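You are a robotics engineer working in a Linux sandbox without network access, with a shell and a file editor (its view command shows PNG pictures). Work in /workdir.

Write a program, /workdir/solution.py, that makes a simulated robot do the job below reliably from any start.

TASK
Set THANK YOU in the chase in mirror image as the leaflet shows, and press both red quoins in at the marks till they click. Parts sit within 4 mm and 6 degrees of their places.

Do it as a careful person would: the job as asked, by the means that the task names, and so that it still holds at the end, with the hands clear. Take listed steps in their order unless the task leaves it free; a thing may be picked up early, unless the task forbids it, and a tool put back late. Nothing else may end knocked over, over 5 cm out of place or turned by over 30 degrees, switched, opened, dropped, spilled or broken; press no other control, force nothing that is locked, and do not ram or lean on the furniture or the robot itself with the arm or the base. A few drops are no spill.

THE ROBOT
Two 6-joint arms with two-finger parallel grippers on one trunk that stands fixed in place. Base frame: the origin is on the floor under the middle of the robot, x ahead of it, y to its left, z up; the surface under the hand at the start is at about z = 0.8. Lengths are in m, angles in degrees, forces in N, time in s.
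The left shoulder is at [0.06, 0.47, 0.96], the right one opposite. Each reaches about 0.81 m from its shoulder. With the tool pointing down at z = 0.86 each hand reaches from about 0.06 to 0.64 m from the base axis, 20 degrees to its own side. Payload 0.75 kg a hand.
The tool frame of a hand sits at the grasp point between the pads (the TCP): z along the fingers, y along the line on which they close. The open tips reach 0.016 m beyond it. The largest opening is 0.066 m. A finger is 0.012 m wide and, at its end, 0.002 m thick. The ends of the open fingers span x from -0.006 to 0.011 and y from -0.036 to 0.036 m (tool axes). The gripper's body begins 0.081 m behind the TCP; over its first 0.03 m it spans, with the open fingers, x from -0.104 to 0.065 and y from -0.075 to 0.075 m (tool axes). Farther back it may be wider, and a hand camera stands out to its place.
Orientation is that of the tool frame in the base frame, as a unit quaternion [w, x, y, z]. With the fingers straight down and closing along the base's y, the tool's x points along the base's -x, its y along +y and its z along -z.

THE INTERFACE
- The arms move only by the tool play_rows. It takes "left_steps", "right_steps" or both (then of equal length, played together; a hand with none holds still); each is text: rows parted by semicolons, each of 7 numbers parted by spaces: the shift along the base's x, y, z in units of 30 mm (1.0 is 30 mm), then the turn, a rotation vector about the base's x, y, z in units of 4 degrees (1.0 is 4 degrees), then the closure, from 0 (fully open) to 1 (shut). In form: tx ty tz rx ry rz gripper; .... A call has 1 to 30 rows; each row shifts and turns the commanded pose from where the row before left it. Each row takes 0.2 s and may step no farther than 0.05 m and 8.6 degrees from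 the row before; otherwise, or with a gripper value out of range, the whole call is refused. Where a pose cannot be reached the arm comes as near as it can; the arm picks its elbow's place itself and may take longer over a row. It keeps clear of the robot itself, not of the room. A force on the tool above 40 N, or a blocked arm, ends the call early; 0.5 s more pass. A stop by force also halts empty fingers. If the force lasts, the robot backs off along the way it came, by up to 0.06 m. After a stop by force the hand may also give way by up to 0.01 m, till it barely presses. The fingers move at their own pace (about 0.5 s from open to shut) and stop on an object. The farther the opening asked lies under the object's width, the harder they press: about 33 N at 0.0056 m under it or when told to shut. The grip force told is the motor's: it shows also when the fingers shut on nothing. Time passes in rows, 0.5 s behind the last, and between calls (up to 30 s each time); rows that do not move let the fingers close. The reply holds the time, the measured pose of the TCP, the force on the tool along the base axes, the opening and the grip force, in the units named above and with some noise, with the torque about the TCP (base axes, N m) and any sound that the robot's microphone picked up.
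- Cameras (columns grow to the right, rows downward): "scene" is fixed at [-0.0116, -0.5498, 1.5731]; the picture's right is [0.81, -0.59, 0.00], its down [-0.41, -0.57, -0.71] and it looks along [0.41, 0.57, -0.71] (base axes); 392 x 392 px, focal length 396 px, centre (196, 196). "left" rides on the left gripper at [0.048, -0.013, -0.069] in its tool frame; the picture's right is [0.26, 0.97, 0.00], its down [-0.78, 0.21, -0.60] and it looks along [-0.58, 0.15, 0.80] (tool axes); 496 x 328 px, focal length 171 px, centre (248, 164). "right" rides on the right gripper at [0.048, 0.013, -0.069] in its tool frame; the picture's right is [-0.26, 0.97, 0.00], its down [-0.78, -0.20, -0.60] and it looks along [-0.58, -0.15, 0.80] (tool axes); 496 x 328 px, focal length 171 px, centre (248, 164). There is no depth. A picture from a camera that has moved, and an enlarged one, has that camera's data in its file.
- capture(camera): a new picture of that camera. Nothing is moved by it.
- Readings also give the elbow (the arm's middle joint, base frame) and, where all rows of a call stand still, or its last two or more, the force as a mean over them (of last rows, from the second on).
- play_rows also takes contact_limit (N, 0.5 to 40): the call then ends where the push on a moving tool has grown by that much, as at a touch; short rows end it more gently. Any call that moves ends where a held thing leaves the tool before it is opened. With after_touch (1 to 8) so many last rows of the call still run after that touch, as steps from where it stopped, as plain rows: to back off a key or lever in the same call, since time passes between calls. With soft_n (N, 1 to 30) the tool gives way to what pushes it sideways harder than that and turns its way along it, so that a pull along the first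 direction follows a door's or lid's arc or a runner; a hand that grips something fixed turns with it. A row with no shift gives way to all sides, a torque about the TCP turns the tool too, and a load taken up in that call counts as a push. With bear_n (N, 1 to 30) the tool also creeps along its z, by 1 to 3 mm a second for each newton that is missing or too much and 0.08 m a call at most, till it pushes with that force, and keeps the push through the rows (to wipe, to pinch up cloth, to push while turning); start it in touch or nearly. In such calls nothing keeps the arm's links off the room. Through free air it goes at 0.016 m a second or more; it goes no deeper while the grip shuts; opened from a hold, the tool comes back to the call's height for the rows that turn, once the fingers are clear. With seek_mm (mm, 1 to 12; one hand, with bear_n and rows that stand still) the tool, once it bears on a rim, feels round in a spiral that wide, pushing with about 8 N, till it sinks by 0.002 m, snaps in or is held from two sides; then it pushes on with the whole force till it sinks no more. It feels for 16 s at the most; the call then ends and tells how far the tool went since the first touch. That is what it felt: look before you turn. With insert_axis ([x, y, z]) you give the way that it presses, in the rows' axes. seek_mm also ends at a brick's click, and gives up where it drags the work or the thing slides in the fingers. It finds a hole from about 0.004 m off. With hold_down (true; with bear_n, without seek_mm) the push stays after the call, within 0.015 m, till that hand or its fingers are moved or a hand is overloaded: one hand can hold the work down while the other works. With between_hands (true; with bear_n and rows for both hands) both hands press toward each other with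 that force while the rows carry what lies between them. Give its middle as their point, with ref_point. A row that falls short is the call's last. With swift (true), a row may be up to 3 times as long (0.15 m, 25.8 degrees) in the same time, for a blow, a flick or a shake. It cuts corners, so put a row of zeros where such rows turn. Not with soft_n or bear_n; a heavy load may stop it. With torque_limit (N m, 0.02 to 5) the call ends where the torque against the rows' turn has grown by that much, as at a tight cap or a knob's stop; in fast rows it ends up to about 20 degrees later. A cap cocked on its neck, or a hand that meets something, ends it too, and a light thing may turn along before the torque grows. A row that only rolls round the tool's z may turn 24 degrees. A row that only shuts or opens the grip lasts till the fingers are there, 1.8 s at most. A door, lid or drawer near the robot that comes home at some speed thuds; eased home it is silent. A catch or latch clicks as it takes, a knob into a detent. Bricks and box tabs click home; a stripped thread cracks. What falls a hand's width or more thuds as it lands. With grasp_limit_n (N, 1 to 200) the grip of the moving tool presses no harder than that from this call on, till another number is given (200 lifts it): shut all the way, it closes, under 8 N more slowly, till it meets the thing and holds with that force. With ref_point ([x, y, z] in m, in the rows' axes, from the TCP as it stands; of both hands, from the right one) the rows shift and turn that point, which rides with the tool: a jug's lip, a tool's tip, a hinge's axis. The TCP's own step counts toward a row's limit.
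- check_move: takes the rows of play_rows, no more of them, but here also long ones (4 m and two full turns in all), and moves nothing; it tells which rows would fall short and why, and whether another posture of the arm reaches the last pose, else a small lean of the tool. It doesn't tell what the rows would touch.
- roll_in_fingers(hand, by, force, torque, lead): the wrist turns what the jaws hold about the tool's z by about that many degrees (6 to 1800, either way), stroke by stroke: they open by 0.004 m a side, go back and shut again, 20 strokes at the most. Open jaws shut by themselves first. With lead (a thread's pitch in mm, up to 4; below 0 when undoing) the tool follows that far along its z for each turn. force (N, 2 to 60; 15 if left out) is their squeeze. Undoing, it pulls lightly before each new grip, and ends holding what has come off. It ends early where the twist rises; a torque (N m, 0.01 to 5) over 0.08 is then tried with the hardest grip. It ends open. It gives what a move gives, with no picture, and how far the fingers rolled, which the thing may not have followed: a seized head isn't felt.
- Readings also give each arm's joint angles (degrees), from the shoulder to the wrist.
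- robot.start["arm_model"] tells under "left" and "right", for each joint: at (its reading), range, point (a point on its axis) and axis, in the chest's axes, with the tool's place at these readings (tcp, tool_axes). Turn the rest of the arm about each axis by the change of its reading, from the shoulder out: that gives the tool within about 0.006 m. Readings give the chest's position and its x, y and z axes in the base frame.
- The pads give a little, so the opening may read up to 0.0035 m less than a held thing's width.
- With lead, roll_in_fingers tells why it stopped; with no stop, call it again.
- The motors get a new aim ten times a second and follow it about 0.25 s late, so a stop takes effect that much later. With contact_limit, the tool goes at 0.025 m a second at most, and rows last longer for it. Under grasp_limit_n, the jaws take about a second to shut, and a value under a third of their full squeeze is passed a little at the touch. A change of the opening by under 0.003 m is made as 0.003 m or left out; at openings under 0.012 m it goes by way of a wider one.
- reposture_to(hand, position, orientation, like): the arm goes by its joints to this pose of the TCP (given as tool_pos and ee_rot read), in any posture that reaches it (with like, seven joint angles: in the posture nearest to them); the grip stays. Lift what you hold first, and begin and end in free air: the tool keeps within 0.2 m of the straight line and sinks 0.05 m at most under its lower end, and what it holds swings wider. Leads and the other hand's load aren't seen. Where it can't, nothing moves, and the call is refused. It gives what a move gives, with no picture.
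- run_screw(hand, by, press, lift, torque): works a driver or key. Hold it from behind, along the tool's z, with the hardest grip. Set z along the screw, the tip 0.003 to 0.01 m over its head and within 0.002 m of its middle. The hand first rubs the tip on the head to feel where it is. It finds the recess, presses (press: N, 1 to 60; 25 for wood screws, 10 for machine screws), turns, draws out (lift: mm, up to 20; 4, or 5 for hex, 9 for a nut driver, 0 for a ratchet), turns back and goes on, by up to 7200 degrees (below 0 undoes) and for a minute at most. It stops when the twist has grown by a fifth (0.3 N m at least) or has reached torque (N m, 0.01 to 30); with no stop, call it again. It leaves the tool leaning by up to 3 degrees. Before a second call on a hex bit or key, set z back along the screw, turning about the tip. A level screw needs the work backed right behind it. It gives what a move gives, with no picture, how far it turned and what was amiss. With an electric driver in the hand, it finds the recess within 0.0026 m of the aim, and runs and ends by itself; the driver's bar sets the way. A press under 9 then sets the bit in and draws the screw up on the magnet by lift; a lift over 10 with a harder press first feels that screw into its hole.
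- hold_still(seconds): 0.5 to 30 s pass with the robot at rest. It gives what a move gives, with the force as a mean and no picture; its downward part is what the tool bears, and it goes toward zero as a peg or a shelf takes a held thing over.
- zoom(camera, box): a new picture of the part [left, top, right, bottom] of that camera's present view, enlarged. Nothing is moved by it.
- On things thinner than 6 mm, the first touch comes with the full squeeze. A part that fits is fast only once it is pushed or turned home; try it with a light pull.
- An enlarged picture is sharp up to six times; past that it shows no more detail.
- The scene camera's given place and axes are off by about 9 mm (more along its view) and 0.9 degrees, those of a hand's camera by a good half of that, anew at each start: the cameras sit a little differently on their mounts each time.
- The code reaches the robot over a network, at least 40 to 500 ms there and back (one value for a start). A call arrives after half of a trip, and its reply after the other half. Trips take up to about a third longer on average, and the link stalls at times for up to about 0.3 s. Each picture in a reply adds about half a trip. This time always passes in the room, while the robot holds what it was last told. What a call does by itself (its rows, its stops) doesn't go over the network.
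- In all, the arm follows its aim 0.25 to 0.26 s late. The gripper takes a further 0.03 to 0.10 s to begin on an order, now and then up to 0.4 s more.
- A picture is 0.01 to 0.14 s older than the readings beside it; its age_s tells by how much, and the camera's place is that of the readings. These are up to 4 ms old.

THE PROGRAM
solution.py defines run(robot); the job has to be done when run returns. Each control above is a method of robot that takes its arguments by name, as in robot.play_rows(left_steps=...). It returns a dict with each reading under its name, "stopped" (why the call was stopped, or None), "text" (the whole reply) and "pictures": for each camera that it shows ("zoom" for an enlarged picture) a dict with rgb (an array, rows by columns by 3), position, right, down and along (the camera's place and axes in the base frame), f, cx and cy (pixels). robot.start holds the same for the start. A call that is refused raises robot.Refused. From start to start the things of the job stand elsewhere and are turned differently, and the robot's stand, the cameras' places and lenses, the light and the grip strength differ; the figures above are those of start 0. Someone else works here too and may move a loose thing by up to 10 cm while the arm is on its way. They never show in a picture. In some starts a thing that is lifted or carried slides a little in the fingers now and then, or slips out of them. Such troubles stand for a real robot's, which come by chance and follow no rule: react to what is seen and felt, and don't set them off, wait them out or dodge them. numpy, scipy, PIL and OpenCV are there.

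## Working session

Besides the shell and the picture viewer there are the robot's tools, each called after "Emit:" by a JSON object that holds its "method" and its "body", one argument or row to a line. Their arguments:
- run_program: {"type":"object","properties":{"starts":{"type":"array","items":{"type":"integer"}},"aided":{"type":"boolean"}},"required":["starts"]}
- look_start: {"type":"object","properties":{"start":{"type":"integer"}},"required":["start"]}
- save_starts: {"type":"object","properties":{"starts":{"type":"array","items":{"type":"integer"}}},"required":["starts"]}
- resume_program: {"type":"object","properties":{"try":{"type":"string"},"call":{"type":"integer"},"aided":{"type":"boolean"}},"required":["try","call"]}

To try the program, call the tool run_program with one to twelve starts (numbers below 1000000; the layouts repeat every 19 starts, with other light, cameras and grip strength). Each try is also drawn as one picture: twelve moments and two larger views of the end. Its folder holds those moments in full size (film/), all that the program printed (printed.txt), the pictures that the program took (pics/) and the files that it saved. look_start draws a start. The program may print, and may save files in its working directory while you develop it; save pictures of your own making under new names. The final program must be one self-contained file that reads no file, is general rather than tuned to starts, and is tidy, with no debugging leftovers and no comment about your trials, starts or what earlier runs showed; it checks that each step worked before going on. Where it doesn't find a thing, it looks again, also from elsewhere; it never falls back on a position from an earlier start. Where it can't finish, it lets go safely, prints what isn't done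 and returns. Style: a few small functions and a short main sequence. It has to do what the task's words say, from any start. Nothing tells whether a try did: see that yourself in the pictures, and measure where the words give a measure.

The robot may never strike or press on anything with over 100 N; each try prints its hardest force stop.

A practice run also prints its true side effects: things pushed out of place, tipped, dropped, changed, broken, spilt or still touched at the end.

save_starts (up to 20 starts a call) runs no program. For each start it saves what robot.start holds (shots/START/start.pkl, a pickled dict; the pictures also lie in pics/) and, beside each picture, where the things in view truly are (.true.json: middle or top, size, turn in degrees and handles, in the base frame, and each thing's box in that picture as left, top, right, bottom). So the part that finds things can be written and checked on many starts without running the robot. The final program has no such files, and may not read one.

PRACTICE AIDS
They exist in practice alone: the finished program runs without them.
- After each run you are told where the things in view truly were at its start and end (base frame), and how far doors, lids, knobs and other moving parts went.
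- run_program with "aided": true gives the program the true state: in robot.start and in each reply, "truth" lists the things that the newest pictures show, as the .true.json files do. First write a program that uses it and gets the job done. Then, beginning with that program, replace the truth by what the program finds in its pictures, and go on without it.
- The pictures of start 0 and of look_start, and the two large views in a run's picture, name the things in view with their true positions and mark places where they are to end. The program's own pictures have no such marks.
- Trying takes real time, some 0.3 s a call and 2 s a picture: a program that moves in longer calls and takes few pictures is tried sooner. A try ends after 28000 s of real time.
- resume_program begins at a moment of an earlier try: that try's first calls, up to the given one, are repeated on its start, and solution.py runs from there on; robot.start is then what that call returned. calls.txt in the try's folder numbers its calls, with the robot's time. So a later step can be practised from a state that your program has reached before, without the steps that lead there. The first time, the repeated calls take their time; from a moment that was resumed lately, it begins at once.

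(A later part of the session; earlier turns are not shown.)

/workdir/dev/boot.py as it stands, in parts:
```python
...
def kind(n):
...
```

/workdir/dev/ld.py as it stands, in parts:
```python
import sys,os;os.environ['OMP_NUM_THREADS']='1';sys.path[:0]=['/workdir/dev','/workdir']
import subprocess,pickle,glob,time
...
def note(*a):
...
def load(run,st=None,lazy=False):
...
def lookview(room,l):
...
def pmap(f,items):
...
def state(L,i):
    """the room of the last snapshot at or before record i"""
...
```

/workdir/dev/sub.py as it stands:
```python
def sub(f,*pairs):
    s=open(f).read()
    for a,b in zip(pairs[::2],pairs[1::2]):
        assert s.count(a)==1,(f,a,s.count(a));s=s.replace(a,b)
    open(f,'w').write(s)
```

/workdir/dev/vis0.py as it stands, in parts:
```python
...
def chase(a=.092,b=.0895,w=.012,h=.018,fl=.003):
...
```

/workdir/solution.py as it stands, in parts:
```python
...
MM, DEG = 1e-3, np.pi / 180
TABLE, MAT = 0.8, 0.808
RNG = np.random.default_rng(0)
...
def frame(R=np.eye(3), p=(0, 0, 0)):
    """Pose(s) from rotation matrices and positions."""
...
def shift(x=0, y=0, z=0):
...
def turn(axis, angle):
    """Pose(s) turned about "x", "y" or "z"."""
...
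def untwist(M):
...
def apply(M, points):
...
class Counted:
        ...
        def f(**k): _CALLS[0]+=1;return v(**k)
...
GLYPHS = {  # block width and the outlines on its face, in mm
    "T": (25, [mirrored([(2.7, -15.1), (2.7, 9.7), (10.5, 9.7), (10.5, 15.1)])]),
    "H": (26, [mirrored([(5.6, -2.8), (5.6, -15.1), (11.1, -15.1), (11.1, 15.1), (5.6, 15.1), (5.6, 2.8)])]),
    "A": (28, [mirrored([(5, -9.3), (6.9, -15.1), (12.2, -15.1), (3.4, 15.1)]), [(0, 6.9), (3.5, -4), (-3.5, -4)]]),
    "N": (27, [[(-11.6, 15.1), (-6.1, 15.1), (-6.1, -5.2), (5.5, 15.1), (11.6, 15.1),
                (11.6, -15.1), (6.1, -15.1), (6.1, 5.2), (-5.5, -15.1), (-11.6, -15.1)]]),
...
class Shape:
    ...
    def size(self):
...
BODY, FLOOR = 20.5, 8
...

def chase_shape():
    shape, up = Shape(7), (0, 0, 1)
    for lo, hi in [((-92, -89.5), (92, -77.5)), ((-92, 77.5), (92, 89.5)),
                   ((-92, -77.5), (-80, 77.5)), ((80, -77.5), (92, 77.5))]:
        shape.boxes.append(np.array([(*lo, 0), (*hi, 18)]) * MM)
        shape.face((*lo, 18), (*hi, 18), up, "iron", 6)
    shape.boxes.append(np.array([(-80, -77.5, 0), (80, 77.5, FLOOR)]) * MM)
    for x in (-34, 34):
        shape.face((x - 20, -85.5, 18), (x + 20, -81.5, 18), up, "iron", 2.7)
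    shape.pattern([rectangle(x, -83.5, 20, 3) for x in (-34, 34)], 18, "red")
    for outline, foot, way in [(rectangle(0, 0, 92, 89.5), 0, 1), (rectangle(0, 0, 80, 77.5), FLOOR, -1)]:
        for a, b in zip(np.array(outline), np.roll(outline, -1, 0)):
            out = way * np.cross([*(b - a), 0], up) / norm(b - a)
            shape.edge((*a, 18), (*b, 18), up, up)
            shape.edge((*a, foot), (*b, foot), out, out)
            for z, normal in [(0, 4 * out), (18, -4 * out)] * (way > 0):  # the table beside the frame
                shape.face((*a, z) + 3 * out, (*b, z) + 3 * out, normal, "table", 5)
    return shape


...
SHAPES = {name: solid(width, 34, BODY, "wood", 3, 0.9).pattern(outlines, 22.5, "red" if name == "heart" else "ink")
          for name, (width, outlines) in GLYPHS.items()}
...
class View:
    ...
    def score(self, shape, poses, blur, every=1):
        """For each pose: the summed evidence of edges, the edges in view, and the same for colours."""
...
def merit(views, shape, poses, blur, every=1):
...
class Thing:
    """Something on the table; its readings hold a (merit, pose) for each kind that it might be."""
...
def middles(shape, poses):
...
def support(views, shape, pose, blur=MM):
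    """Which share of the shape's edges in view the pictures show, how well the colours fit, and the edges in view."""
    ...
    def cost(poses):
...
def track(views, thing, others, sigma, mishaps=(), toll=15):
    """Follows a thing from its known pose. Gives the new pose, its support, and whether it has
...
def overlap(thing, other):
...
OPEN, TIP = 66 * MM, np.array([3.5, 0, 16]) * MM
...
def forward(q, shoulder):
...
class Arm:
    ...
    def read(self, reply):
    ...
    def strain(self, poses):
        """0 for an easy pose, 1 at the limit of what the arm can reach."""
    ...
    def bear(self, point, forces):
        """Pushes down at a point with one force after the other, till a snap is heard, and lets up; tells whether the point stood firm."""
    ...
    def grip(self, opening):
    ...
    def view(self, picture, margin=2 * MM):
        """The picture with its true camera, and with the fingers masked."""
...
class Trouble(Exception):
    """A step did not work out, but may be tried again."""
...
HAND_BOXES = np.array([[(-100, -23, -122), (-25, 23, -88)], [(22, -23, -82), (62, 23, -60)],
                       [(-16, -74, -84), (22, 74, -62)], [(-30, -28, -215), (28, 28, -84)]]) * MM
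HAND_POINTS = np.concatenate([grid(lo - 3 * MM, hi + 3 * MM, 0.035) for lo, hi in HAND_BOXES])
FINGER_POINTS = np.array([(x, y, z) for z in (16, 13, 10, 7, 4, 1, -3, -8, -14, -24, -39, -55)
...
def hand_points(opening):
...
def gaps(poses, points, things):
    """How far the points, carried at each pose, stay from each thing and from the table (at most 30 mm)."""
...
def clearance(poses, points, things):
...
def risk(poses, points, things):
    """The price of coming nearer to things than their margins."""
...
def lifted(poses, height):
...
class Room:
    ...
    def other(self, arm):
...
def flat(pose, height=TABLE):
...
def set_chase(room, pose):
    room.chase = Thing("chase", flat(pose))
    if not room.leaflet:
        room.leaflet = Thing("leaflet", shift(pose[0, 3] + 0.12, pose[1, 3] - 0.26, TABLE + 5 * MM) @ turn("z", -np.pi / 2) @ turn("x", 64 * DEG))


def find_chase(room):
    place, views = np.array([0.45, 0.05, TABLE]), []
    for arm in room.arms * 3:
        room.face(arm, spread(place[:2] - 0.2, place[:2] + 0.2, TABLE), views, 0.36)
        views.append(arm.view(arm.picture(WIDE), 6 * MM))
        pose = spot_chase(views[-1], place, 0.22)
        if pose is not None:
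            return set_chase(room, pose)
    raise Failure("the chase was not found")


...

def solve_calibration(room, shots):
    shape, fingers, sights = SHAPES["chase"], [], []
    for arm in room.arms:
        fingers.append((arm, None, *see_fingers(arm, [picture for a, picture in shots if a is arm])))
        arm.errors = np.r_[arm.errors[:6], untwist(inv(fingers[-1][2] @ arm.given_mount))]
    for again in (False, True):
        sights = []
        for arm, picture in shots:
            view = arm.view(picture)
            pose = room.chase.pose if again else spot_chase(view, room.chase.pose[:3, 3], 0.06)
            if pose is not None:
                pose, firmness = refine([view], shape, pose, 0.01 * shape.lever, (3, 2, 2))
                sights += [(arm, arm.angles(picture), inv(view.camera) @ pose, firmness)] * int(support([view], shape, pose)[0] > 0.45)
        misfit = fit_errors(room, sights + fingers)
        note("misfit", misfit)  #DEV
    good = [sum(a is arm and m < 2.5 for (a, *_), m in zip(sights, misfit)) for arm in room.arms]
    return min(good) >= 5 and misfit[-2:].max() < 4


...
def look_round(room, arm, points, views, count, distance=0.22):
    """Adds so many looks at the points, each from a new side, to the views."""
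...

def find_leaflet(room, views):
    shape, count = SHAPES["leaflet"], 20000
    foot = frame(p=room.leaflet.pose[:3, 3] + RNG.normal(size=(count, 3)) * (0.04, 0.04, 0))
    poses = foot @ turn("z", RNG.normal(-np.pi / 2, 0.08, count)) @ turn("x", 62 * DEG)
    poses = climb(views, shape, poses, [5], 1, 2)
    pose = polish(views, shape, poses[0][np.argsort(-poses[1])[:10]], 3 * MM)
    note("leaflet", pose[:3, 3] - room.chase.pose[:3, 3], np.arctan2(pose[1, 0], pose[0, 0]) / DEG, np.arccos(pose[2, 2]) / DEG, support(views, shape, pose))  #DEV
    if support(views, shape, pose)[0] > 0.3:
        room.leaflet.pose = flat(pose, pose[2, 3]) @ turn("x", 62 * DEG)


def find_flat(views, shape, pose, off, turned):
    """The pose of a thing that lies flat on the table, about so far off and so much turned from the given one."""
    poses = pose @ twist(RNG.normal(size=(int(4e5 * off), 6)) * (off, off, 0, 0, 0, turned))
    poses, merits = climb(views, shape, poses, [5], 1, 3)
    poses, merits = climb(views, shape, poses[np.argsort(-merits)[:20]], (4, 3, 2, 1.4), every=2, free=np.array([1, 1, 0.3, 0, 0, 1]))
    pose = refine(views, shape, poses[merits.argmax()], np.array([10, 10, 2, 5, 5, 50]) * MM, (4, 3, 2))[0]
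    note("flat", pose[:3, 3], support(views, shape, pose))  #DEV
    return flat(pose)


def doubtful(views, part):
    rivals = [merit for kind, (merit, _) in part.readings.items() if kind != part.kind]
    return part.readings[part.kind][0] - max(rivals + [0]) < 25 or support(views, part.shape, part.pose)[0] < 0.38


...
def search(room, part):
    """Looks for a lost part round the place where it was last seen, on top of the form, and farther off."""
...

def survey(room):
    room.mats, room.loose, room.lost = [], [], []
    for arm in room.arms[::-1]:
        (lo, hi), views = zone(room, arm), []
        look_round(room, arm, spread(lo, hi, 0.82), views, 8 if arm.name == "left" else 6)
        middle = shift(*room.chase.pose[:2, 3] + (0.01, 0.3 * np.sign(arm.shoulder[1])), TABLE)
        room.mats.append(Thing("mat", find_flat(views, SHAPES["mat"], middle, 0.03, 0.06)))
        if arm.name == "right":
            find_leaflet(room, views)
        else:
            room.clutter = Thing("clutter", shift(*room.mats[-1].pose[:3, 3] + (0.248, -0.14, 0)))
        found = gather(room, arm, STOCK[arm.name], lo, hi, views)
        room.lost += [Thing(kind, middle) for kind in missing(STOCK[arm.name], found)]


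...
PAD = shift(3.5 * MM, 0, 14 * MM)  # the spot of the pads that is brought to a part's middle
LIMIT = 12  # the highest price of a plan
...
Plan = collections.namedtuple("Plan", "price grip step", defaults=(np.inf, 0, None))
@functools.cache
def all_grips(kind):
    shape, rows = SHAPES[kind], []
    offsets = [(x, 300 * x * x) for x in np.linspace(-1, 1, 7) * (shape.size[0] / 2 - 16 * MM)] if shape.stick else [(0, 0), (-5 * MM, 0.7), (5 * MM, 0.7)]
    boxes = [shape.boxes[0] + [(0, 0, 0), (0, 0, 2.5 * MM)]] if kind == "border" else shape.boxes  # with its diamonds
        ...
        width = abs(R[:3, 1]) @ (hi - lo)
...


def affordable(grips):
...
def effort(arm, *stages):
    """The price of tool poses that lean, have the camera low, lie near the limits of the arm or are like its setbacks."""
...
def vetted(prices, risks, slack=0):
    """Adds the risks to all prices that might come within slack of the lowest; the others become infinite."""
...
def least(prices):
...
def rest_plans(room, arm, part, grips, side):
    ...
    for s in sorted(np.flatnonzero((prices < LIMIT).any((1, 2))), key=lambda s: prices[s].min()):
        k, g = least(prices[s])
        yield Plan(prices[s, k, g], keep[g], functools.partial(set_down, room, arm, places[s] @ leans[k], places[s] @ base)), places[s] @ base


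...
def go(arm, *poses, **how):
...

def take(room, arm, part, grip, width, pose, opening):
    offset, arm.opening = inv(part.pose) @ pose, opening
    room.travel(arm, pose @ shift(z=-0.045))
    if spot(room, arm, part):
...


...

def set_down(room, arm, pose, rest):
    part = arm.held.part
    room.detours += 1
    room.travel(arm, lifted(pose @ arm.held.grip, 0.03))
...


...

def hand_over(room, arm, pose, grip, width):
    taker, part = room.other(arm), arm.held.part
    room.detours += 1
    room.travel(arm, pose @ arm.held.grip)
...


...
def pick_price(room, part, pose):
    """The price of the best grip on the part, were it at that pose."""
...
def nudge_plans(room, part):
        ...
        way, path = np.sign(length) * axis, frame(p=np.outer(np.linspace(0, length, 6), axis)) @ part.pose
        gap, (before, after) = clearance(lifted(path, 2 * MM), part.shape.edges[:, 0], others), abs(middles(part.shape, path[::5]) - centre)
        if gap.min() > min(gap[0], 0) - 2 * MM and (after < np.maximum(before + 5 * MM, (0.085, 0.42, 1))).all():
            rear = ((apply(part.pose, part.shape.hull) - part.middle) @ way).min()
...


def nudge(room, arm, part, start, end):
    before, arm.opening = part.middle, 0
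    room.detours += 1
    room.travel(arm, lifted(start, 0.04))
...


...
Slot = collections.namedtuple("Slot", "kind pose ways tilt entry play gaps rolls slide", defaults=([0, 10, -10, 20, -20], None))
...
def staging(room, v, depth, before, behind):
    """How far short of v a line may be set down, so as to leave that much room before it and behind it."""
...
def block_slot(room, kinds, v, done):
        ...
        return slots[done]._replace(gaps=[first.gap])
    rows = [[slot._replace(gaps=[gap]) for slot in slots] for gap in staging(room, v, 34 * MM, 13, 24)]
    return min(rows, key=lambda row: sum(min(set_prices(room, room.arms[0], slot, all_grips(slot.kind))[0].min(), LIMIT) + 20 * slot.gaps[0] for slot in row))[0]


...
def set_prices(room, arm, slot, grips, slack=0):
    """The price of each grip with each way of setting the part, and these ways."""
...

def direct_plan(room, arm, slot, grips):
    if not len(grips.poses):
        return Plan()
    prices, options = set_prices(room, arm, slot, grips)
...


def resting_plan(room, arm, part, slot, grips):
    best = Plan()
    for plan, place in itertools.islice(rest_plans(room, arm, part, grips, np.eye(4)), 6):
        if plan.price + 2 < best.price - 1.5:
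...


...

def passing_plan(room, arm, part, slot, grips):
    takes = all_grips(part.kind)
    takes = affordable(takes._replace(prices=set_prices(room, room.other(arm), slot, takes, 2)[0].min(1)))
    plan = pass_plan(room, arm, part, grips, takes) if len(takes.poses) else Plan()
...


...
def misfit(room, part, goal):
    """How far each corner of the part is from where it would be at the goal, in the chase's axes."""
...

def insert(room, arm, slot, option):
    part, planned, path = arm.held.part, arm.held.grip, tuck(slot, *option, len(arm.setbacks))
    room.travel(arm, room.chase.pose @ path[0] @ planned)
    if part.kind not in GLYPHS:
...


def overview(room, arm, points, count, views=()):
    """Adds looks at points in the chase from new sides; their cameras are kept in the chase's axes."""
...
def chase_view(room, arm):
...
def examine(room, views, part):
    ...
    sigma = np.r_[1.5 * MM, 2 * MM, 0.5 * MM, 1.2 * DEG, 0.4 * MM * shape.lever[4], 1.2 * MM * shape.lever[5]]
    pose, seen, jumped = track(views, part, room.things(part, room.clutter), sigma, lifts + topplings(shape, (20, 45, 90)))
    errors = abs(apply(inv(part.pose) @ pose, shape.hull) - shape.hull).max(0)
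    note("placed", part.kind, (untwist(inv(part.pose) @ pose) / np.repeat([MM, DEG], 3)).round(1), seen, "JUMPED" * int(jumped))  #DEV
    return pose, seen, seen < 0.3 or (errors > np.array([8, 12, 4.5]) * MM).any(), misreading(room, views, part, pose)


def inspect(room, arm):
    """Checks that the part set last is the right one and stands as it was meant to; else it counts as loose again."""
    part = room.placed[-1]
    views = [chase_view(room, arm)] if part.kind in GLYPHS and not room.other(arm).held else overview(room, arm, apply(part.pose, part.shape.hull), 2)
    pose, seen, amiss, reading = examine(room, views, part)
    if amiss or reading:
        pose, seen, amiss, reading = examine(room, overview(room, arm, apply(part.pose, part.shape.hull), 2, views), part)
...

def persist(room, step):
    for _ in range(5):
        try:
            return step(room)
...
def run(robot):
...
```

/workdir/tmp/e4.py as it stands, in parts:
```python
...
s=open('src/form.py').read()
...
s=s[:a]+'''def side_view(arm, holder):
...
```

View /workdir/runs/037_start251/film.png

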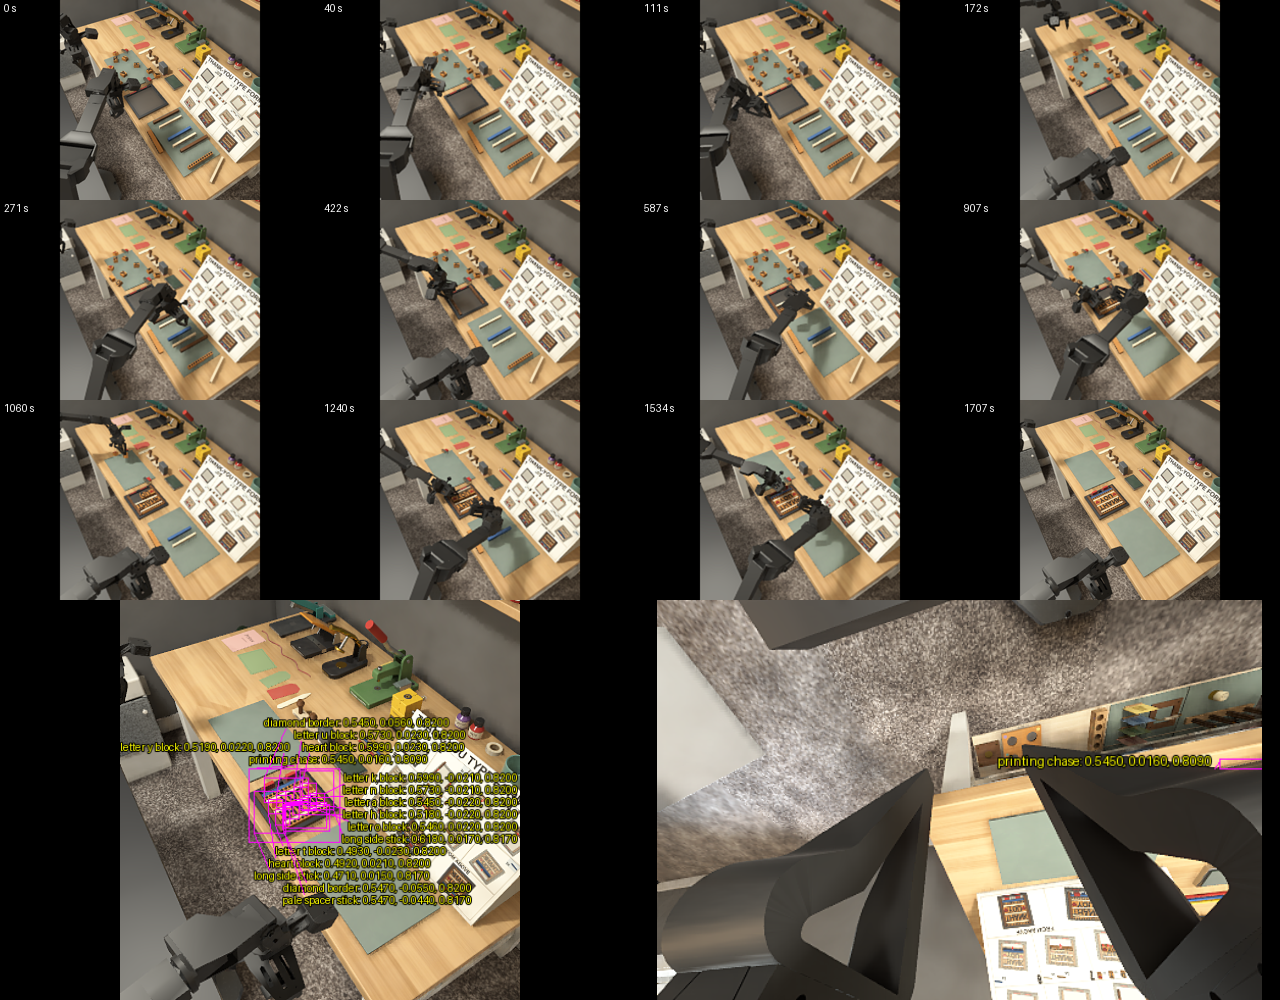

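```bash
cd /workdir && cat > final.sh <<'E'
#!/bin/bash
# final.sh : tidy build -> solution.py
cd /workdir
(cat src/head.py; for f in geo shapes vision find arm room calib survey grasp form main; do cat src/$f.py; done) | grep -v '#DEV' > solution.py
python3 -c "import solution" && wc solution.py
E
chmod +x final.sh; cat > src/head.py <<'E'
"""Sets THANK YOU in the chase, in mirror image and in the leaflet's order, and locks the form with the two quoins.

The hand cameras and the joints are calibrated on the chase, and the parts are found by matching their shapes to
pictures. Each part is then taken, turned upright where need be, set and inspected. Ways of doing a step are compared
by a price that grows with the arm's strain and with the risk of touching something. See run() at the end.
"""
E
./final.sh; python3 -m pyflakes solution.py 2>&1 | head; python3 - <<'E'
import ast,re,collections
src=open('/workdir/solution.py').read();t=ast.parse(src)
names=collections.Counter(re.findall(r'[A-Za-z_]\w*',src))
for n in ast.walk(t):
    if isinstance(n,(ast.FunctionDef,ast.ClassDef)) and names[n.name]<2: print('unused def',n.name)
    if isinstance(n,ast.FunctionDef):
        st={x.id for x in ast.walk(n) if isinstance(x,ast.Name) and isinstance(x.ctx,ast.Store)}|{a.arg for a in n.args.args}
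        ld={x.id for x in ast.walk(n) if isinstance(x,ast.Name) and isinstance(x.ctx,ast.Load)}
        u=st-ld-{'_','self'}
        if u: print('unused local',n.name,u)
for n in t.body:
    if isinstance(n,ast.Assign):
        for x in ast.walk(n.targets[0]):
            if isinstance(x,ast.Name) and names[x.id]<2: print('unused const',x.id)
    if isinstance(n,(ast.Import,ast.ImportFrom)):
        for a in n.names:
            if names[a.asname or a.name]<2: print('unused import',a.name)
L=src.split('\n');print('long',collections.Counter(len(l)//10*10 for l in L if len(l)>120))
F=[(n.end_lineno-n.lineno+1,n.name) for n in ast.walk(t) if isinstance(n,ast.FunctionDef)];print(len(F),sorted(F)[-8:])
print('nodoc',[n.name for n in ast.walk(t) if isinstance(n,ast.FunctionDef) and not ast.get_docstring(n) and n.end_lineno-n.lineno>5])
print([l for l in L if re.search(r'\b(note|record|snapshot|heard|truth)\(',l)])
E
```

```text
  1974  13958 103907 solution.py
python3.13: No module named pyflakes
unused local examine {'jumped'}
long Counter({120: 48, 130: 33, 140: 22, 150: 8, 160: 3, 170: 1})
193 [(21, 'advance'), (21, 'find_parts'), (21, 'pass_plan'), (21, 'score'), (22, 'fit_errors'), (22, 'set_prices'), (24, 'face'), (27, 'insert')]
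nodoc ['chase_shape', 'find_chase', 'solve_calibration', 'find_leaflet', 'survey', 'all_grips', 'take', 'set_down', 'hand_over', 'nudge', 'resting_plan', 'insert', 'persist', 'run', 'box', '__init__', '__init__']
[]
```

```bash
cd /workdir && grep -h " leaflet " runs/03[0-57]_start*/notes.txt | sed -E 's/.*\] //' | tr -d '()' | awk '{print $3}' | sort -n | head -5 | tr '\n' ' '; echo; for d in runs/03[0-57]_start*; do grep -h " flat " $d/notes.txt | head -2 | sed -E 's/.*\(//; s/\)//' | tr '\n' ' '; echo; done | awk '{a[NR]=$1;b[NR]=$4; print $1,$2,$4,$5}' > tmp/m.txt; for c in 1 2 3 4; do cut -d' ' -f$c tmp/m.txt | sort -n | head -3 | tr '\n' ' '; echo -n '| '; done; echo; awk 'length>140{print FILENAME":"FNR": "$0}' src/*.py | grep -v '#DEV'
```

```text
0.518 0.569 0.593 0.608 0.608 
0.434 0.456 0.492 | -0.186 -0.172 -0.088 | 0.370 0.376 0.391 | 0.448 0.455 0.457 | 
src/arm.py:84:         limits = [(0.19 - off_trunk) / 0.025, (abs(q[0]) - 70) / 30, (q[1] - 50) / 17, (-q[1] - 15) / 20, (65 - q[2]) / 26, (q[2] - 125) / 20,
src/calib.py:19:     merits = np.concatenate([merit([view], shape, part, 8 * MM, 5) + 0.3 * view.score(shape, part, 8 * MM, 9)[1] for part in np.array_split(poses, 12)])
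src/calib.py:36:         room.leaflet = Thing("leaflet", shift(pose[0, 3] + 0.12, pose[1, 3] - 0.26, TABLE + 5 * MM) @ turn("z", -np.pi / 2) @ turn("x", 64 * DEG))
src/calib.py:75:         return np.array([weight @ untwist(inv(arm.mount @ seen) @ (np.eye(4) if q is None else inv(forward(q + arm.errors[:6], arm.shoulder)) @ chase))
src/form.py:41:     return min(rows, key=lambda row: sum(min(set_prices(room, room.arms[0], slot, all_grips(slot.kind))[0].min(), LIMIT) + 20 * slot.gaps[0] for slot in row))[0]
src/form.py:55:         return Slot("side", shift(side * 73.5 * MM, 0, FLOOR * MM) @ turn("z", -side * np.pi / 2), (0, np.pi), 6 * DEG, 3 * MM, MM / 2, [7 * MM], [0, 10, 18], 0)
src/form.py:77:     steps = [(start, wide, entry + 24, 1, roll), (start, wide, entry, 1, roll), (push, wide, entry, 1, roll), (push, gap, entry / 2, 0.2, roll), (last, gap, -3, 0, roll)]
src/form.py:80:         steps += [(middle, gap, 1.5, 0, roll), (middle, 0, 1.5, 0, roll), (middle, spare * MM, 1, 0, lean), (middle, spare * MM, -2, 0, lean)]
src/form.py:101:     levers = -np.outer((grips.poses @ PAD)[:, 0, 3], [np.cos(way) * flip[0, 0] for way, _, _, flip in options])  # by which the first end turns the part
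src/form.py:102:     prices = grips.prices[:, None] + effort(arm, *stages) + extras + 10 * levers.clip(0) + 0.4 * len(arm.setbacks) * RNG.random(len(options))
src/form.py:250:         if misfit(room, part, goal)[:, 2].max() > 6 * MM or not arm.bear(part.middle, (12, 22, 29, 35, 45)[:4 + (attempt > 1)]) or arm.snapped:
src/form.py:315:     lifts = [shift(way * half) @ turn("y", way * np.arctan(rise * MM / half / 2)) @ shift(-way * half) for way in (-1, 1) for rise in (10, 18)]
src/form.py:326:     views = [chase_view(room, arm)] if part.kind in GLYPHS and not room.other(arm).held else overview(room, arm, apply(part.pose, part.shape.hull), 2)
src/form.py:345:     prices = np.array([effort(arm, hooks, lifted(hooks, 0.04)) for arm in room.arms]) + 20 * (0.075 - depths) + 6 * abs(hooks[:, :3, 2] @ way)
src/grasp.py:17:     offsets = [(x, 300 * x * x) for x in np.linspace(-1, 1, 7) * (shape.size[0] / 2 - 16 * MM)] if shape.stick else [(0, 0), (-5 * MM, 0.7), (5 * MM, 0.7)]
src/grasp.py:63:     prices = grips.prices[:, None] + effort(arm, poses, lifted(poses, 0.02), poses @ shift(z=-0.03)) + (3 + 100 * grips.widths[:, None]) * abs(rolls)
src/grasp.py:65:     prices = vetted(prices[..., None] + (0, 0.2, 0.6), lambda g, r, o: risk(poses[g, r], hand_points(openings[g, o]), room.things(part) + [part]), slack)
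src/grasp.py:67:     return affordable(grips._replace(prices=prices.min((1, 2)))), [(grips.poses[g], grips.widths[g], poses[g, r], openings[g, o]) for g, r, o in best]
src/grasp.py:77:     suited = (((places @ base)[:, :3, 2] * inward).sum(1) > 0.6 * norm(inward, axis=1)) | (base[2, 2] > 0.5)  # a lying part shows its top to the arm
src/grasp.py:96:         yield Plan(prices[s, k, g], keep[g], functools.partial(set_down, room, arm, places[s] @ leans[k], places[s] @ base)), places[s] @ base
src/grasp.py:112:         strain = np.max([arm.strain(mine), arm.strain(mine @ shift(z=-0.06)), taker.strain(theirs), taker.strain(theirs @ shift(z=-0.08))], 0)
src/grasp.py:115:         total += 2 * sum(np.exp(-(((poses - pose) / (0.5, 0.5, 0.5, 0.1)) ** 2).sum((1, 2))) for hand, poses in [(arm, mine), (taker, theirs)] for pose in hand.setbacks)
src/grasp.py:116:         total = vetted(total, lambda i: sum(risk(lifted(poses[i], -0.02), hand_points(OPEN), room.things(part)) for poses in (mine, theirs)))
src/grasp.py:164:     if seen < (0.42 if jumped else 0.28) or jumped and any(overlap(Thing(part.kind, pose), other) for other in room.loose if other is not part):
src/grasp.py:299:             yield Plan(prices[a, i] + pick_price(room, part, path[-1]), 0, functools.partial(nudge, room, room.arms[a], part, starts[i], ends[i]))
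src/grasp.py:308:         go(arm, *frame(p=part.middle - before) @ np.array([lifted(start, 0.01), start, end, back, lifted(back, 0.04)]), pace=0.007, touch=True)
src/room.py:29: SHAPES["hand"].boxes = [*HAND_BOXES, *np.array([[(-7, -20, 0), (12, 20, 16)], [(-13, -27, -14), (15, 27, 0)], [(-22, -42, -62), (27, 42, -14)]]) * MM]
src/room.py:142:                    @ frame(p=RNG.uniform(1, 1.5, (count, 1)) * (0, 0, -distance)) @ turn("z", RNG.uniform(0, 2 * np.pi, count)) @ turn("x", -0.35))
src/room.py:153:             gain *= (norm(mine[:, :, None] - theirs, axis=-1).min((1, 2)) > 0.21) & ((mine - theirs)[:, -1, 1] * np.sign(arm.shoulder[1]) > 0.15)
src/survey.py:56:     raised = any(distances(apply(inv(thing.pose), part.middle[None]) * (1, 1, 0), thing.shape.boxes) < MM for thing in room.mats + [room.chase])
src/vision.py:156:         merits = np.concatenate([merit(views, shape, part, blur, every) - cost(part) for part in np.array_split(flat, len(flat) // 1000 + 1)])
```

```bash
cd /workdir && cat > tmp/ed.py <<'E'
import sys;sys.path.insert(0,'/workdir/dev')
from sub import sub
S='/workdir/src/%s.py'
sub(S%'arm','''        limits = [(0.19 - off_trunk) / 0.025, (abs(q[0]) - 70) / 30, (q[1] - 50) / 17, (-q[1] - 15) / 20, (65 - q[2]) / 26, (q[2] - 125) / 20,
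                  (abs(q[3]) - 60) / 50, (q[4] - 105) / 16, (35 - q[4]) / 20, (abs(q[5]) - 150) / 17]''',
'''        limits = [(0.19 - off_trunk) / 0.025, (abs(q[0]) - 70) / 30, (q[1] - 50) / 17, (-q[1] - 15) / 20, (65 - q[2]) / 26,
                  (q[2] - 125) / 20, (abs(q[3]) - 60) / 50, (q[4] - 105) / 16, (35 - q[4]) / 20, (abs(q[5]) - 150) / 17]''')
sub(S%'calib','''    merits = np.concatenate([merit([view], shape, part, 8 * MM, 5) + 0.3 * view.score(shape, part, 8 * MM, 9)[1] for part in np.array_split(poses, 12)])''',
'''    merits = np.concatenate([merit([view], shape, batch, 8 * MM, 5) + 0.3 * view.score(shape, batch, 8 * MM, 9)[1]
                             for batch in np.array_split(poses, 12)])''',
'''    if not room.leaflet:
        room.leaflet = Thing("leaflet", shift(pose[0, 3] + 0.12, pose[1, 3] - 0.26, TABLE + 5 * MM) @ turn("z", -np.pi / 2) @ turn("x", 64 * DEG))''',
'''    if not room.leaflet:  # the space to keep out of until the leaflet has been seen
        foot = shift(pose[0, 3] + 0.12, pose[1, 3] - 0.26, TABLE + 5 * MM)
        room.leaflet = Thing("leaflet", foot @ turn("z", -np.pi / 2) @ turn("x", 64 * DEG))''',
'''        return np.array([weight @ untwist(inv(arm.mount @ seen) @ (np.eye(4) if q is None else inv(forward(q + arm.errors[:6], arm.shoulder)) @ chase))
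                         for (arm, q, seen, _), weight in zip(sights, weights)])''',
'''        expected = [np.eye(4) if q is None else inv(forward(q + arm.errors[:6], arm.shoulder)) @ chase for arm, q, _, _ in sights]
        return np.array([weight @ untwist(inv(arm.mount @ seen) @ pose) for (arm, _, seen, _), pose, weight in zip(sights, expected, weights)])'''.replace(' for (arm, _, seen, _), pose','\n                         for (arm, _, seen, _), pose'),
'def find_chase(room):\n','def find_chase(room):\n    """Looks over the middle of the table, with either hand and from new sides, till the chase is seen."""\n',
'def solve_calibration(room, shots):\n','def solve_calibration(room, shots):\n    """Calibrates both arms from their pictures of the chase and of their own fingers; tells whether these agree."""\n')
sub(S%'form','''    rows = [[slot._replace(gaps=[gap]) for slot in slots] for gap in staging(room, v, 34 * MM, 13, 24)]
    return min(rows, key=lambda row: sum(min(set_prices(room, room.arms[0], slot, all_grips(slot.kind))[0].min(), LIMIT) + 20 * slot.gaps[0] for slot in row))[0]''',
'''
    def price(slot):
        return min(set_prices(room, room.arms[0], slot, all_grips(slot.kind))[0].min(), LIMIT) + 20 * slot.gaps[0]

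    rows = [[slot._replace(gaps=[gap]) for slot in slots] for gap in staging(room, v, 34 * MM, 13, 24)]
    return min(rows, key=lambda row: sum(map(price, row)))[0]''',
'''        return Slot("side", shift(side * 73.5 * MM, 0, FLOOR * MM) @ turn("z", -side * np.pi / 2), (0, np.pi), 6 * DEG, 3 * MM, MM / 2, [7 * MM], [0, 10, 18], 0)''',
'''        pose = shift(side * 73.5 * MM, 0, FLOOR * MM) @ turn("z", -side * np.pi / 2)
        return Slot("side", pose, (0, np.pi), 6 * DEG, 3 * MM, MM / 2, [7 * MM], [0, 10, 18], 0)''',
'(push, wide, entry, 1, roll), (push, gap','(push, wide, entry, 1, roll),\n             (push, gap',
'(middle, 0, 1.5, 0, roll), (middle, spare','(middle, 0, 1.5, 0, roll),\n                  (middle, spare',
'''    levers = -np.outer((grips.poses @ PAD)[:, 0, 3], [np.cos(way) * flip[0, 0] for way, _, _, flip in options])  # by which the first end turns the part
    prices = grips.prices[:, None] + effort(arm, *stages) + extras + 10 * levers.clip(0) + 0.4 * len(arm.setbacks) * RNG.random(len(options))
''','''    levers = -np.outer((grips.poses @ PAD)[:, 0, 3], [np.cos(way) * flip[0, 0] for way, _, _, flip in options])
    prices = grips.prices[:, None] + effort(arm, *stages) + extras + 10 * levers.clip(0)  # a far first end would turn the part
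    prices += 0.4 * len(arm.setbacks) * RNG.random(len(options))  # after setbacks, other ways get their chance
''','''        if misfit(room, part, goal)[:, 2].max() > 6 * MM or not arm.bear(part.middle, (12, 22, 29, 35, 45)[:4 + (attempt > 1)]) or arm.snapped:''',
'''        forces = (12, 22, 29, 35, 45)[:4 + (attempt > 1)]
        if misfit(room, part, goal)[:, 2].max() > 6 * MM or not arm.bear(part.middle, forces) or arm.snapped:''',
'@ shift(-way * half) for way in (-1, 1) for rise','@ shift(-way * half)\n             for way in (-1, 1) for rise',
'pose, seen, jumped = track(views, part, room.things(part, room.clutter), sigma, lifts','pose, seen, _ = track(views, part, room.things(part, room.clutter), sigma, lifts',
''', seen, "JUMPED" * int(jumped))  #DEV''',''', seen, "JUMPED" * int(_))  #DEV''',
'''    part = room.placed[-1]
    views = [chase_view(room, arm)] if part.kind in GLYPHS and not room.other(arm).held else overview(room, arm, apply(part.pose, part.shape.hull), 2)
''','''    part = room.placed[-1]
    in_view = part.kind in GLYPHS and not room.other(arm).held
    views = [chase_view(room, arm)] if in_view else overview(room, arm, apply(part.pose, part.shape.hull), 2)
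''','''for arm in room.arms]) + 20 * (0.075 - depths) + 6 * abs(hooks[:, :3, 2] @ way)
''','''for arm in room.arms])
    prices += 20 * (0.075 - depths) + 6 * abs(hooks[:, :3, 2] @ way)
''','def direct_plan(room, arm, slot, grips):\n','def direct_plan(room, arm, slot, grips):\n    """The best way to set the part without a change of grip."""\n',
'def resting_plan(room, arm, part, slot, grips):\n','def resting_plan(room, arm, part, slot, grips):\n    """The best way to stand the part on a mat, where it can be taken anew."""\n',
'def passing_plan(room, arm, part, slot, grips):\n','def passing_plan(room, arm, part, slot, grips):\n    """The best way to pass the part to the other hand, so that this one can set it."""\n',
'def insert(room, arm, slot, option):\n','def insert(room, arm, slot, option):\n    """Sets the held part in its slot, with a look before and after."""\n')
sub(S%'grasp','''    offsets = [(x, 300 * x * x) for x in np.linspace(-1, 1, 7) * (shape.size[0] / 2 - 16 * MM)] if shape.stick else [(0, 0), (-5 * MM, 0.7), (5 * MM, 0.7)]
''','''    offsets = [(0, 0), (-5 * MM, 0.7), (5 * MM, 0.7)]  # from the middle, with their prices
    if shape.stick:
        offsets = [(x, 300 * x * x) for x in np.linspace(-1, 1, 7) * (shape.size[0] / 2 - 16 * MM)]
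''','def all_grips(kind):\n','def all_grips(kind):\n    """Every way in which the fingers can hold a part of this kind."""\n',
'''poses @ shift(z=-0.03)) + (3 + 100 * grips.widths[:, None]) * abs(rolls)
    openings = np.minimum(grips.widths[:, None] + extras, OPEN)
    prices = vetted(prices[..., None] + (0, 0.2, 0.6), lambda g, r, o: risk(poses[g, r], hand_points(openings[g, o]), room.things(part) + [part]), slack)
''','''poses @ shift(z=-0.03))
    prices += (3 + 100 * grips.widths[:, None]) * abs(rolls)
    openings, things = np.minimum(grips.widths[:, None] + extras, OPEN), room.things(part) + [part]
    prices = vetted(prices[..., None] + (0, 0.2, 0.6), lambda g, r, o: risk(poses[g, r], hand_points(openings[g, o]), things), slack)
''','''    return affordable(grips._replace(prices=prices.min((1, 2)))), [(grips.poses[g], grips.widths[g], poses[g, r], openings[g, o]) for g, r, o in best]''',
'''    takes = [(grips.poses[g], grips.widths[g], poses[g, r], openings[g, o]) for g, r, o in best]
    return affordable(grips._replace(prices=prices.min((1, 2)))), takes''',
'''    suited = (((places @ base)[:, :3, 2] * inward).sum(1) > 0.6 * norm(inward, axis=1)) | (base[2, 2] > 0.5)  # a lying part shows its top to the arm
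''','''    suited = ((places @ base)[:, :3, 2] * inward).sum(1) > 0.6 * norm(inward, axis=1)  # a lying part shows its top to the arm
    suited |= base[2, 2] > 0.5
''','''        k, g = least(prices[s])
        yield Plan(prices[s, k, g], keep[g], functools.partial(set_down, room, arm, places[s] @ leans[k], places[s] @ base)), places[s] @ base''',
'''        (k, g), rest = least(prices[s]), places[s] @ base
        yield Plan(prices[s, k, g], keep[g], functools.partial(set_down, room, arm, places[s] @ leans[k], rest)), rest''',
'arm.strain(mine @ shift(z=-0.06)), taker.strain(theirs)','arm.strain(mine @ shift(z=-0.06)),\n                         taker.strain(theirs)',
'.sum((1, 2))) for hand, poses in [(arm, mine)','.sum((1, 2)))\n                         for hand, poses in [(arm, mine)',
'room.things(part)) for poses in (mine, theirs)))','room.things(part))\n                                            for poses in (mine, theirs)))',
'''    if seen < (0.42 if jumped else 0.28) or jumped and any(overlap(Thing(part.kind, pose), other) for other in room.loose if other is not part):''',
'''    confused = jumped and any(overlap(Thing(part.kind, pose), other) for other in room.loose if other is not part)
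    if confused or seen < (0.42 if jumped else 0.28):''',
'''        gap, (before, after) = clearance(lifted(path, 2 * MM), part.shape.edges[:, 0], others), abs(middles(part.shape, path[::5]) - centre)
''','''        gap = clearance(lifted(path, 2 * MM), part.shape.edges[:, 0], others)
        before, after = abs(middles(part.shape, path[[0, -1]]) - centre)
''','''            yield Plan(prices[a, i] + pick_price(room, part, path[-1]), 0, functools.partial(nudge, room, room.arms[a], part, starts[i], ends[i]))''',
'''            step = functools.partial(nudge, room, room.arms[a], part, starts[i], ends[i])
            yield Plan(prices[a, i] + pick_price(room, part, path[-1]), 0, step)''',
'''        go(arm, *frame(p=part.middle - before) @ np.array([lifted(start, 0.01), start, end, back, lifted(back, 0.04)]), pace=0.007, touch=True)''',
'''        path = np.array([lifted(start, 0.01), start, end, back, lifted(back, 0.04)])
        go(arm, *frame(p=part.middle - before) @ path, pace=0.007, touch=True)''',
'def nudge(room, arm, part, start, end):\n','def nudge(room, arm, part, start, end):\n    """Pushes a part with the shut fingers; it has to be found anew afterward."""\n',
'def take(room, arm, part, grip, width, pose, opening):\n','def take(room, arm, part, grip, width, pose, opening):\n    """Picks a part up, unless a close look shows it to lie otherwise than planned."""\n',
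'def set_down(room, arm, pose, rest):\n','def set_down(room, arm, pose, rest):\n    """Lets the held part go at the pose, from which it settles into rest."""\n',
'def hand_over(room, arm, pose, grip, width):\n','def hand_over(room, arm, pose, grip, width):\n    """Holds the part at the pose and lets the other hand take it by that grip."""\n')
sub(S%'room','''SHAPES["hand"].boxes = [*HAND_BOXES, *np.array([[(-7, -20, 0), (12, 20, 16)], [(-13, -27, -14), (15, 27, 0)], [(-22, -42, -62), (27, 42, -14)]]) * MM]''',
'''SHAPES["hand"].boxes = [*HAND_BOXES, *FINGER_BOXES]''',
'HAND_POINTS = np.conc','FINGER_BOXES = np.array([[(-7, -20, 0), (12, 20, 16)], [(-13, -27, -14), (15, 27, 0)], [(-22, -42, -62), (27, 42, -14)]]) * MM\nHAND_POINTS = np.conc',
'(0, 0, -distance)) @ turn("z", RNG.uniform(0, 2 * np.pi, count))','(0, 0, -distance))\n                   @ turn("z", RNG.uniform(0, 2 * np.pi, count))',
'''> 0.21) & ((mine - theirs)[:, -1, 1] * np.sign(arm.shoulder[1]) > 0.15)''','''> 0.21
            gain *= (mine - theirs)[:, -1, 1] * np.sign(arm.shoulder[1]) > 0.15''','gain *= (norm(mine[:, :, None]','gain *= norm(mine[:, :, None]')
sub(S%'vision','''cost(part) for part in np.array_split''','''cost(batch)
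                                 for batch in np.array_split''','merit(views, shape, part, blur, every)','merit(views, shape, batch, blur, every)')
sub(S%'shapes','def chase_shape():\n','def chase_shape():\n    """The frame with its floor and the two red marks."""\n')
sub(S%'main','def persist(room, step):\n','def persist(room, step):\n    """Does a step of the job, again after trouble."""\n')
sub(S%'survey','thing.shape.boxes) < MM for thing in room.mats','thing.shape.boxes) < MM\n                 for thing in room.mats',
'''def find_leaflet(room, views):
    shape, count = SHAPES["leaflet"], 20000
    foot = frame(p=room.leaflet.pose[:3, 3] + RNG''','''def find_leaning(views, shape, pose):
    """The pose of a thing that leans back as the leaflet does, some centimetres off the given one."""
    count = 20000
    foot = frame(p=pose[:3, 3] + RNG''',
'''    note("leaflet", pose[:3, 3] - room.chase.pose[:3, 3], np.arctan2(pose[1, 0], pose[0, 0]) / DEG, np.arccos(pose[2, 2]) / DEG, support(views, shape, pose))  #DEV
    if support(views, shape, pose)[0] > 0.3:
        room.leaflet.pose = flat(pose, pose[2, 3]) @ turn("x", 62 * DEG)
''','''    return flat(pose, pose[2, 3]) @ turn("x", 62 * DEG)
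''','def find_flat(views, shape, pose, off, turned):','def find_flat(views, shape, pose, off=0.03, turned=0.06):',
'def doubtful(views, part):','''def locate(room, arm, views, kind, guess, find):
    """Finds a mat or the leaflet round the guess, with more looks till the pictures bear it out."""
    shape = SHAPES[kind]
    for _ in range(3):
        pose = find(views, shape, guess)
        note("located", kind, support(views, shape, pose, 2 * MM))  #DEV
        if support(views, shape, pose, 2 * MM)[0] > 0.22:
            return Thing(kind, pose)
        look_round(room, arm, apply(guess, shape.edges[::4, 0]), views, 3)
    raise Trouble(f"the {kind} was not found")


def doubtful(views, part):''',
'def survey(room):\n','def survey(room):\n    """Finds the mats, the leaflet and all loose parts."""\n',
'''room.mats.append(Thing("mat", find_flat(views, SHAPES["mat"], middle, 0.03, 0.06)))''','''room.mats.append(locate(room, arm, views, "mat", middle, find_flat))''',
'''            find_leaflet(room, views)
        else:
''','''            room.leaflet = locate(room, arm, views, "leaflet", room.leaflet.pose, find_leaning)
        else:  # the things behind the left mat are kept clear of as a whole
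''')
E
python3 tmp/ed.py && ./final.sh && awk 'length>140{print FNR": "length}' solution.py; cat > dev/t_loc.py <<'E'
from ld import *
def one(p):
    L=load(p,lazy=True);i=[k for k,l in enumerate(L) if l['tag']=='cal'][0];j=[k for k,l in enumerate(L) if l['tag']=='state'][0];room=state(L,j);out=[]
    for h,n,things in [('right',6,[room.mats[0],room.leaflet]),('left',8,[room.mats[1]])]:
        vs=[lookview(room,l) for l in L[i:j] if l['tag']=='look' and l['arm']==h][:n]
        out+=[support(vs,t.shape,t.pose,2*MM)[0] for t in things]+[support(vs,t.shape,shift(.02,.02)@t.pose,2*MM)[0] for t in things]
    return out
R=np.array(pmap(one,sorted(glob.glob('/workdir/runs/03[0-57]_start*'))));print(np.percentile(R,[0,5,50,100],axis=0))
E
python3 dev/t_loc.py
```

```text
  2031  14324 106380 solution.py
[[ 0.52  0.45  0.02  0.08  0.44 -0.02]
 [ 0.54  0.61  0.09  0.10  0.44 -0.01]
 [ 0.67  0.68  0.19  0.18  0.51  0.02]
 [ 0.75  0.81  0.31  0.28  0.68  0.07]]
```

```bash
cd /workdir && sed -i 's/2 \* MM)\[0\] > 0.22:/2 * MM)[0] > 0.33:/' src/survey.py && ./mk.sh src/main.py; python3 -c "print([(s,s%19) for s in (260,261,267,273,283,285)])"
```

```text
[(260, 13), (261, 14), (267, 1), (273, 7), (283, 17), (285, 0)]
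```

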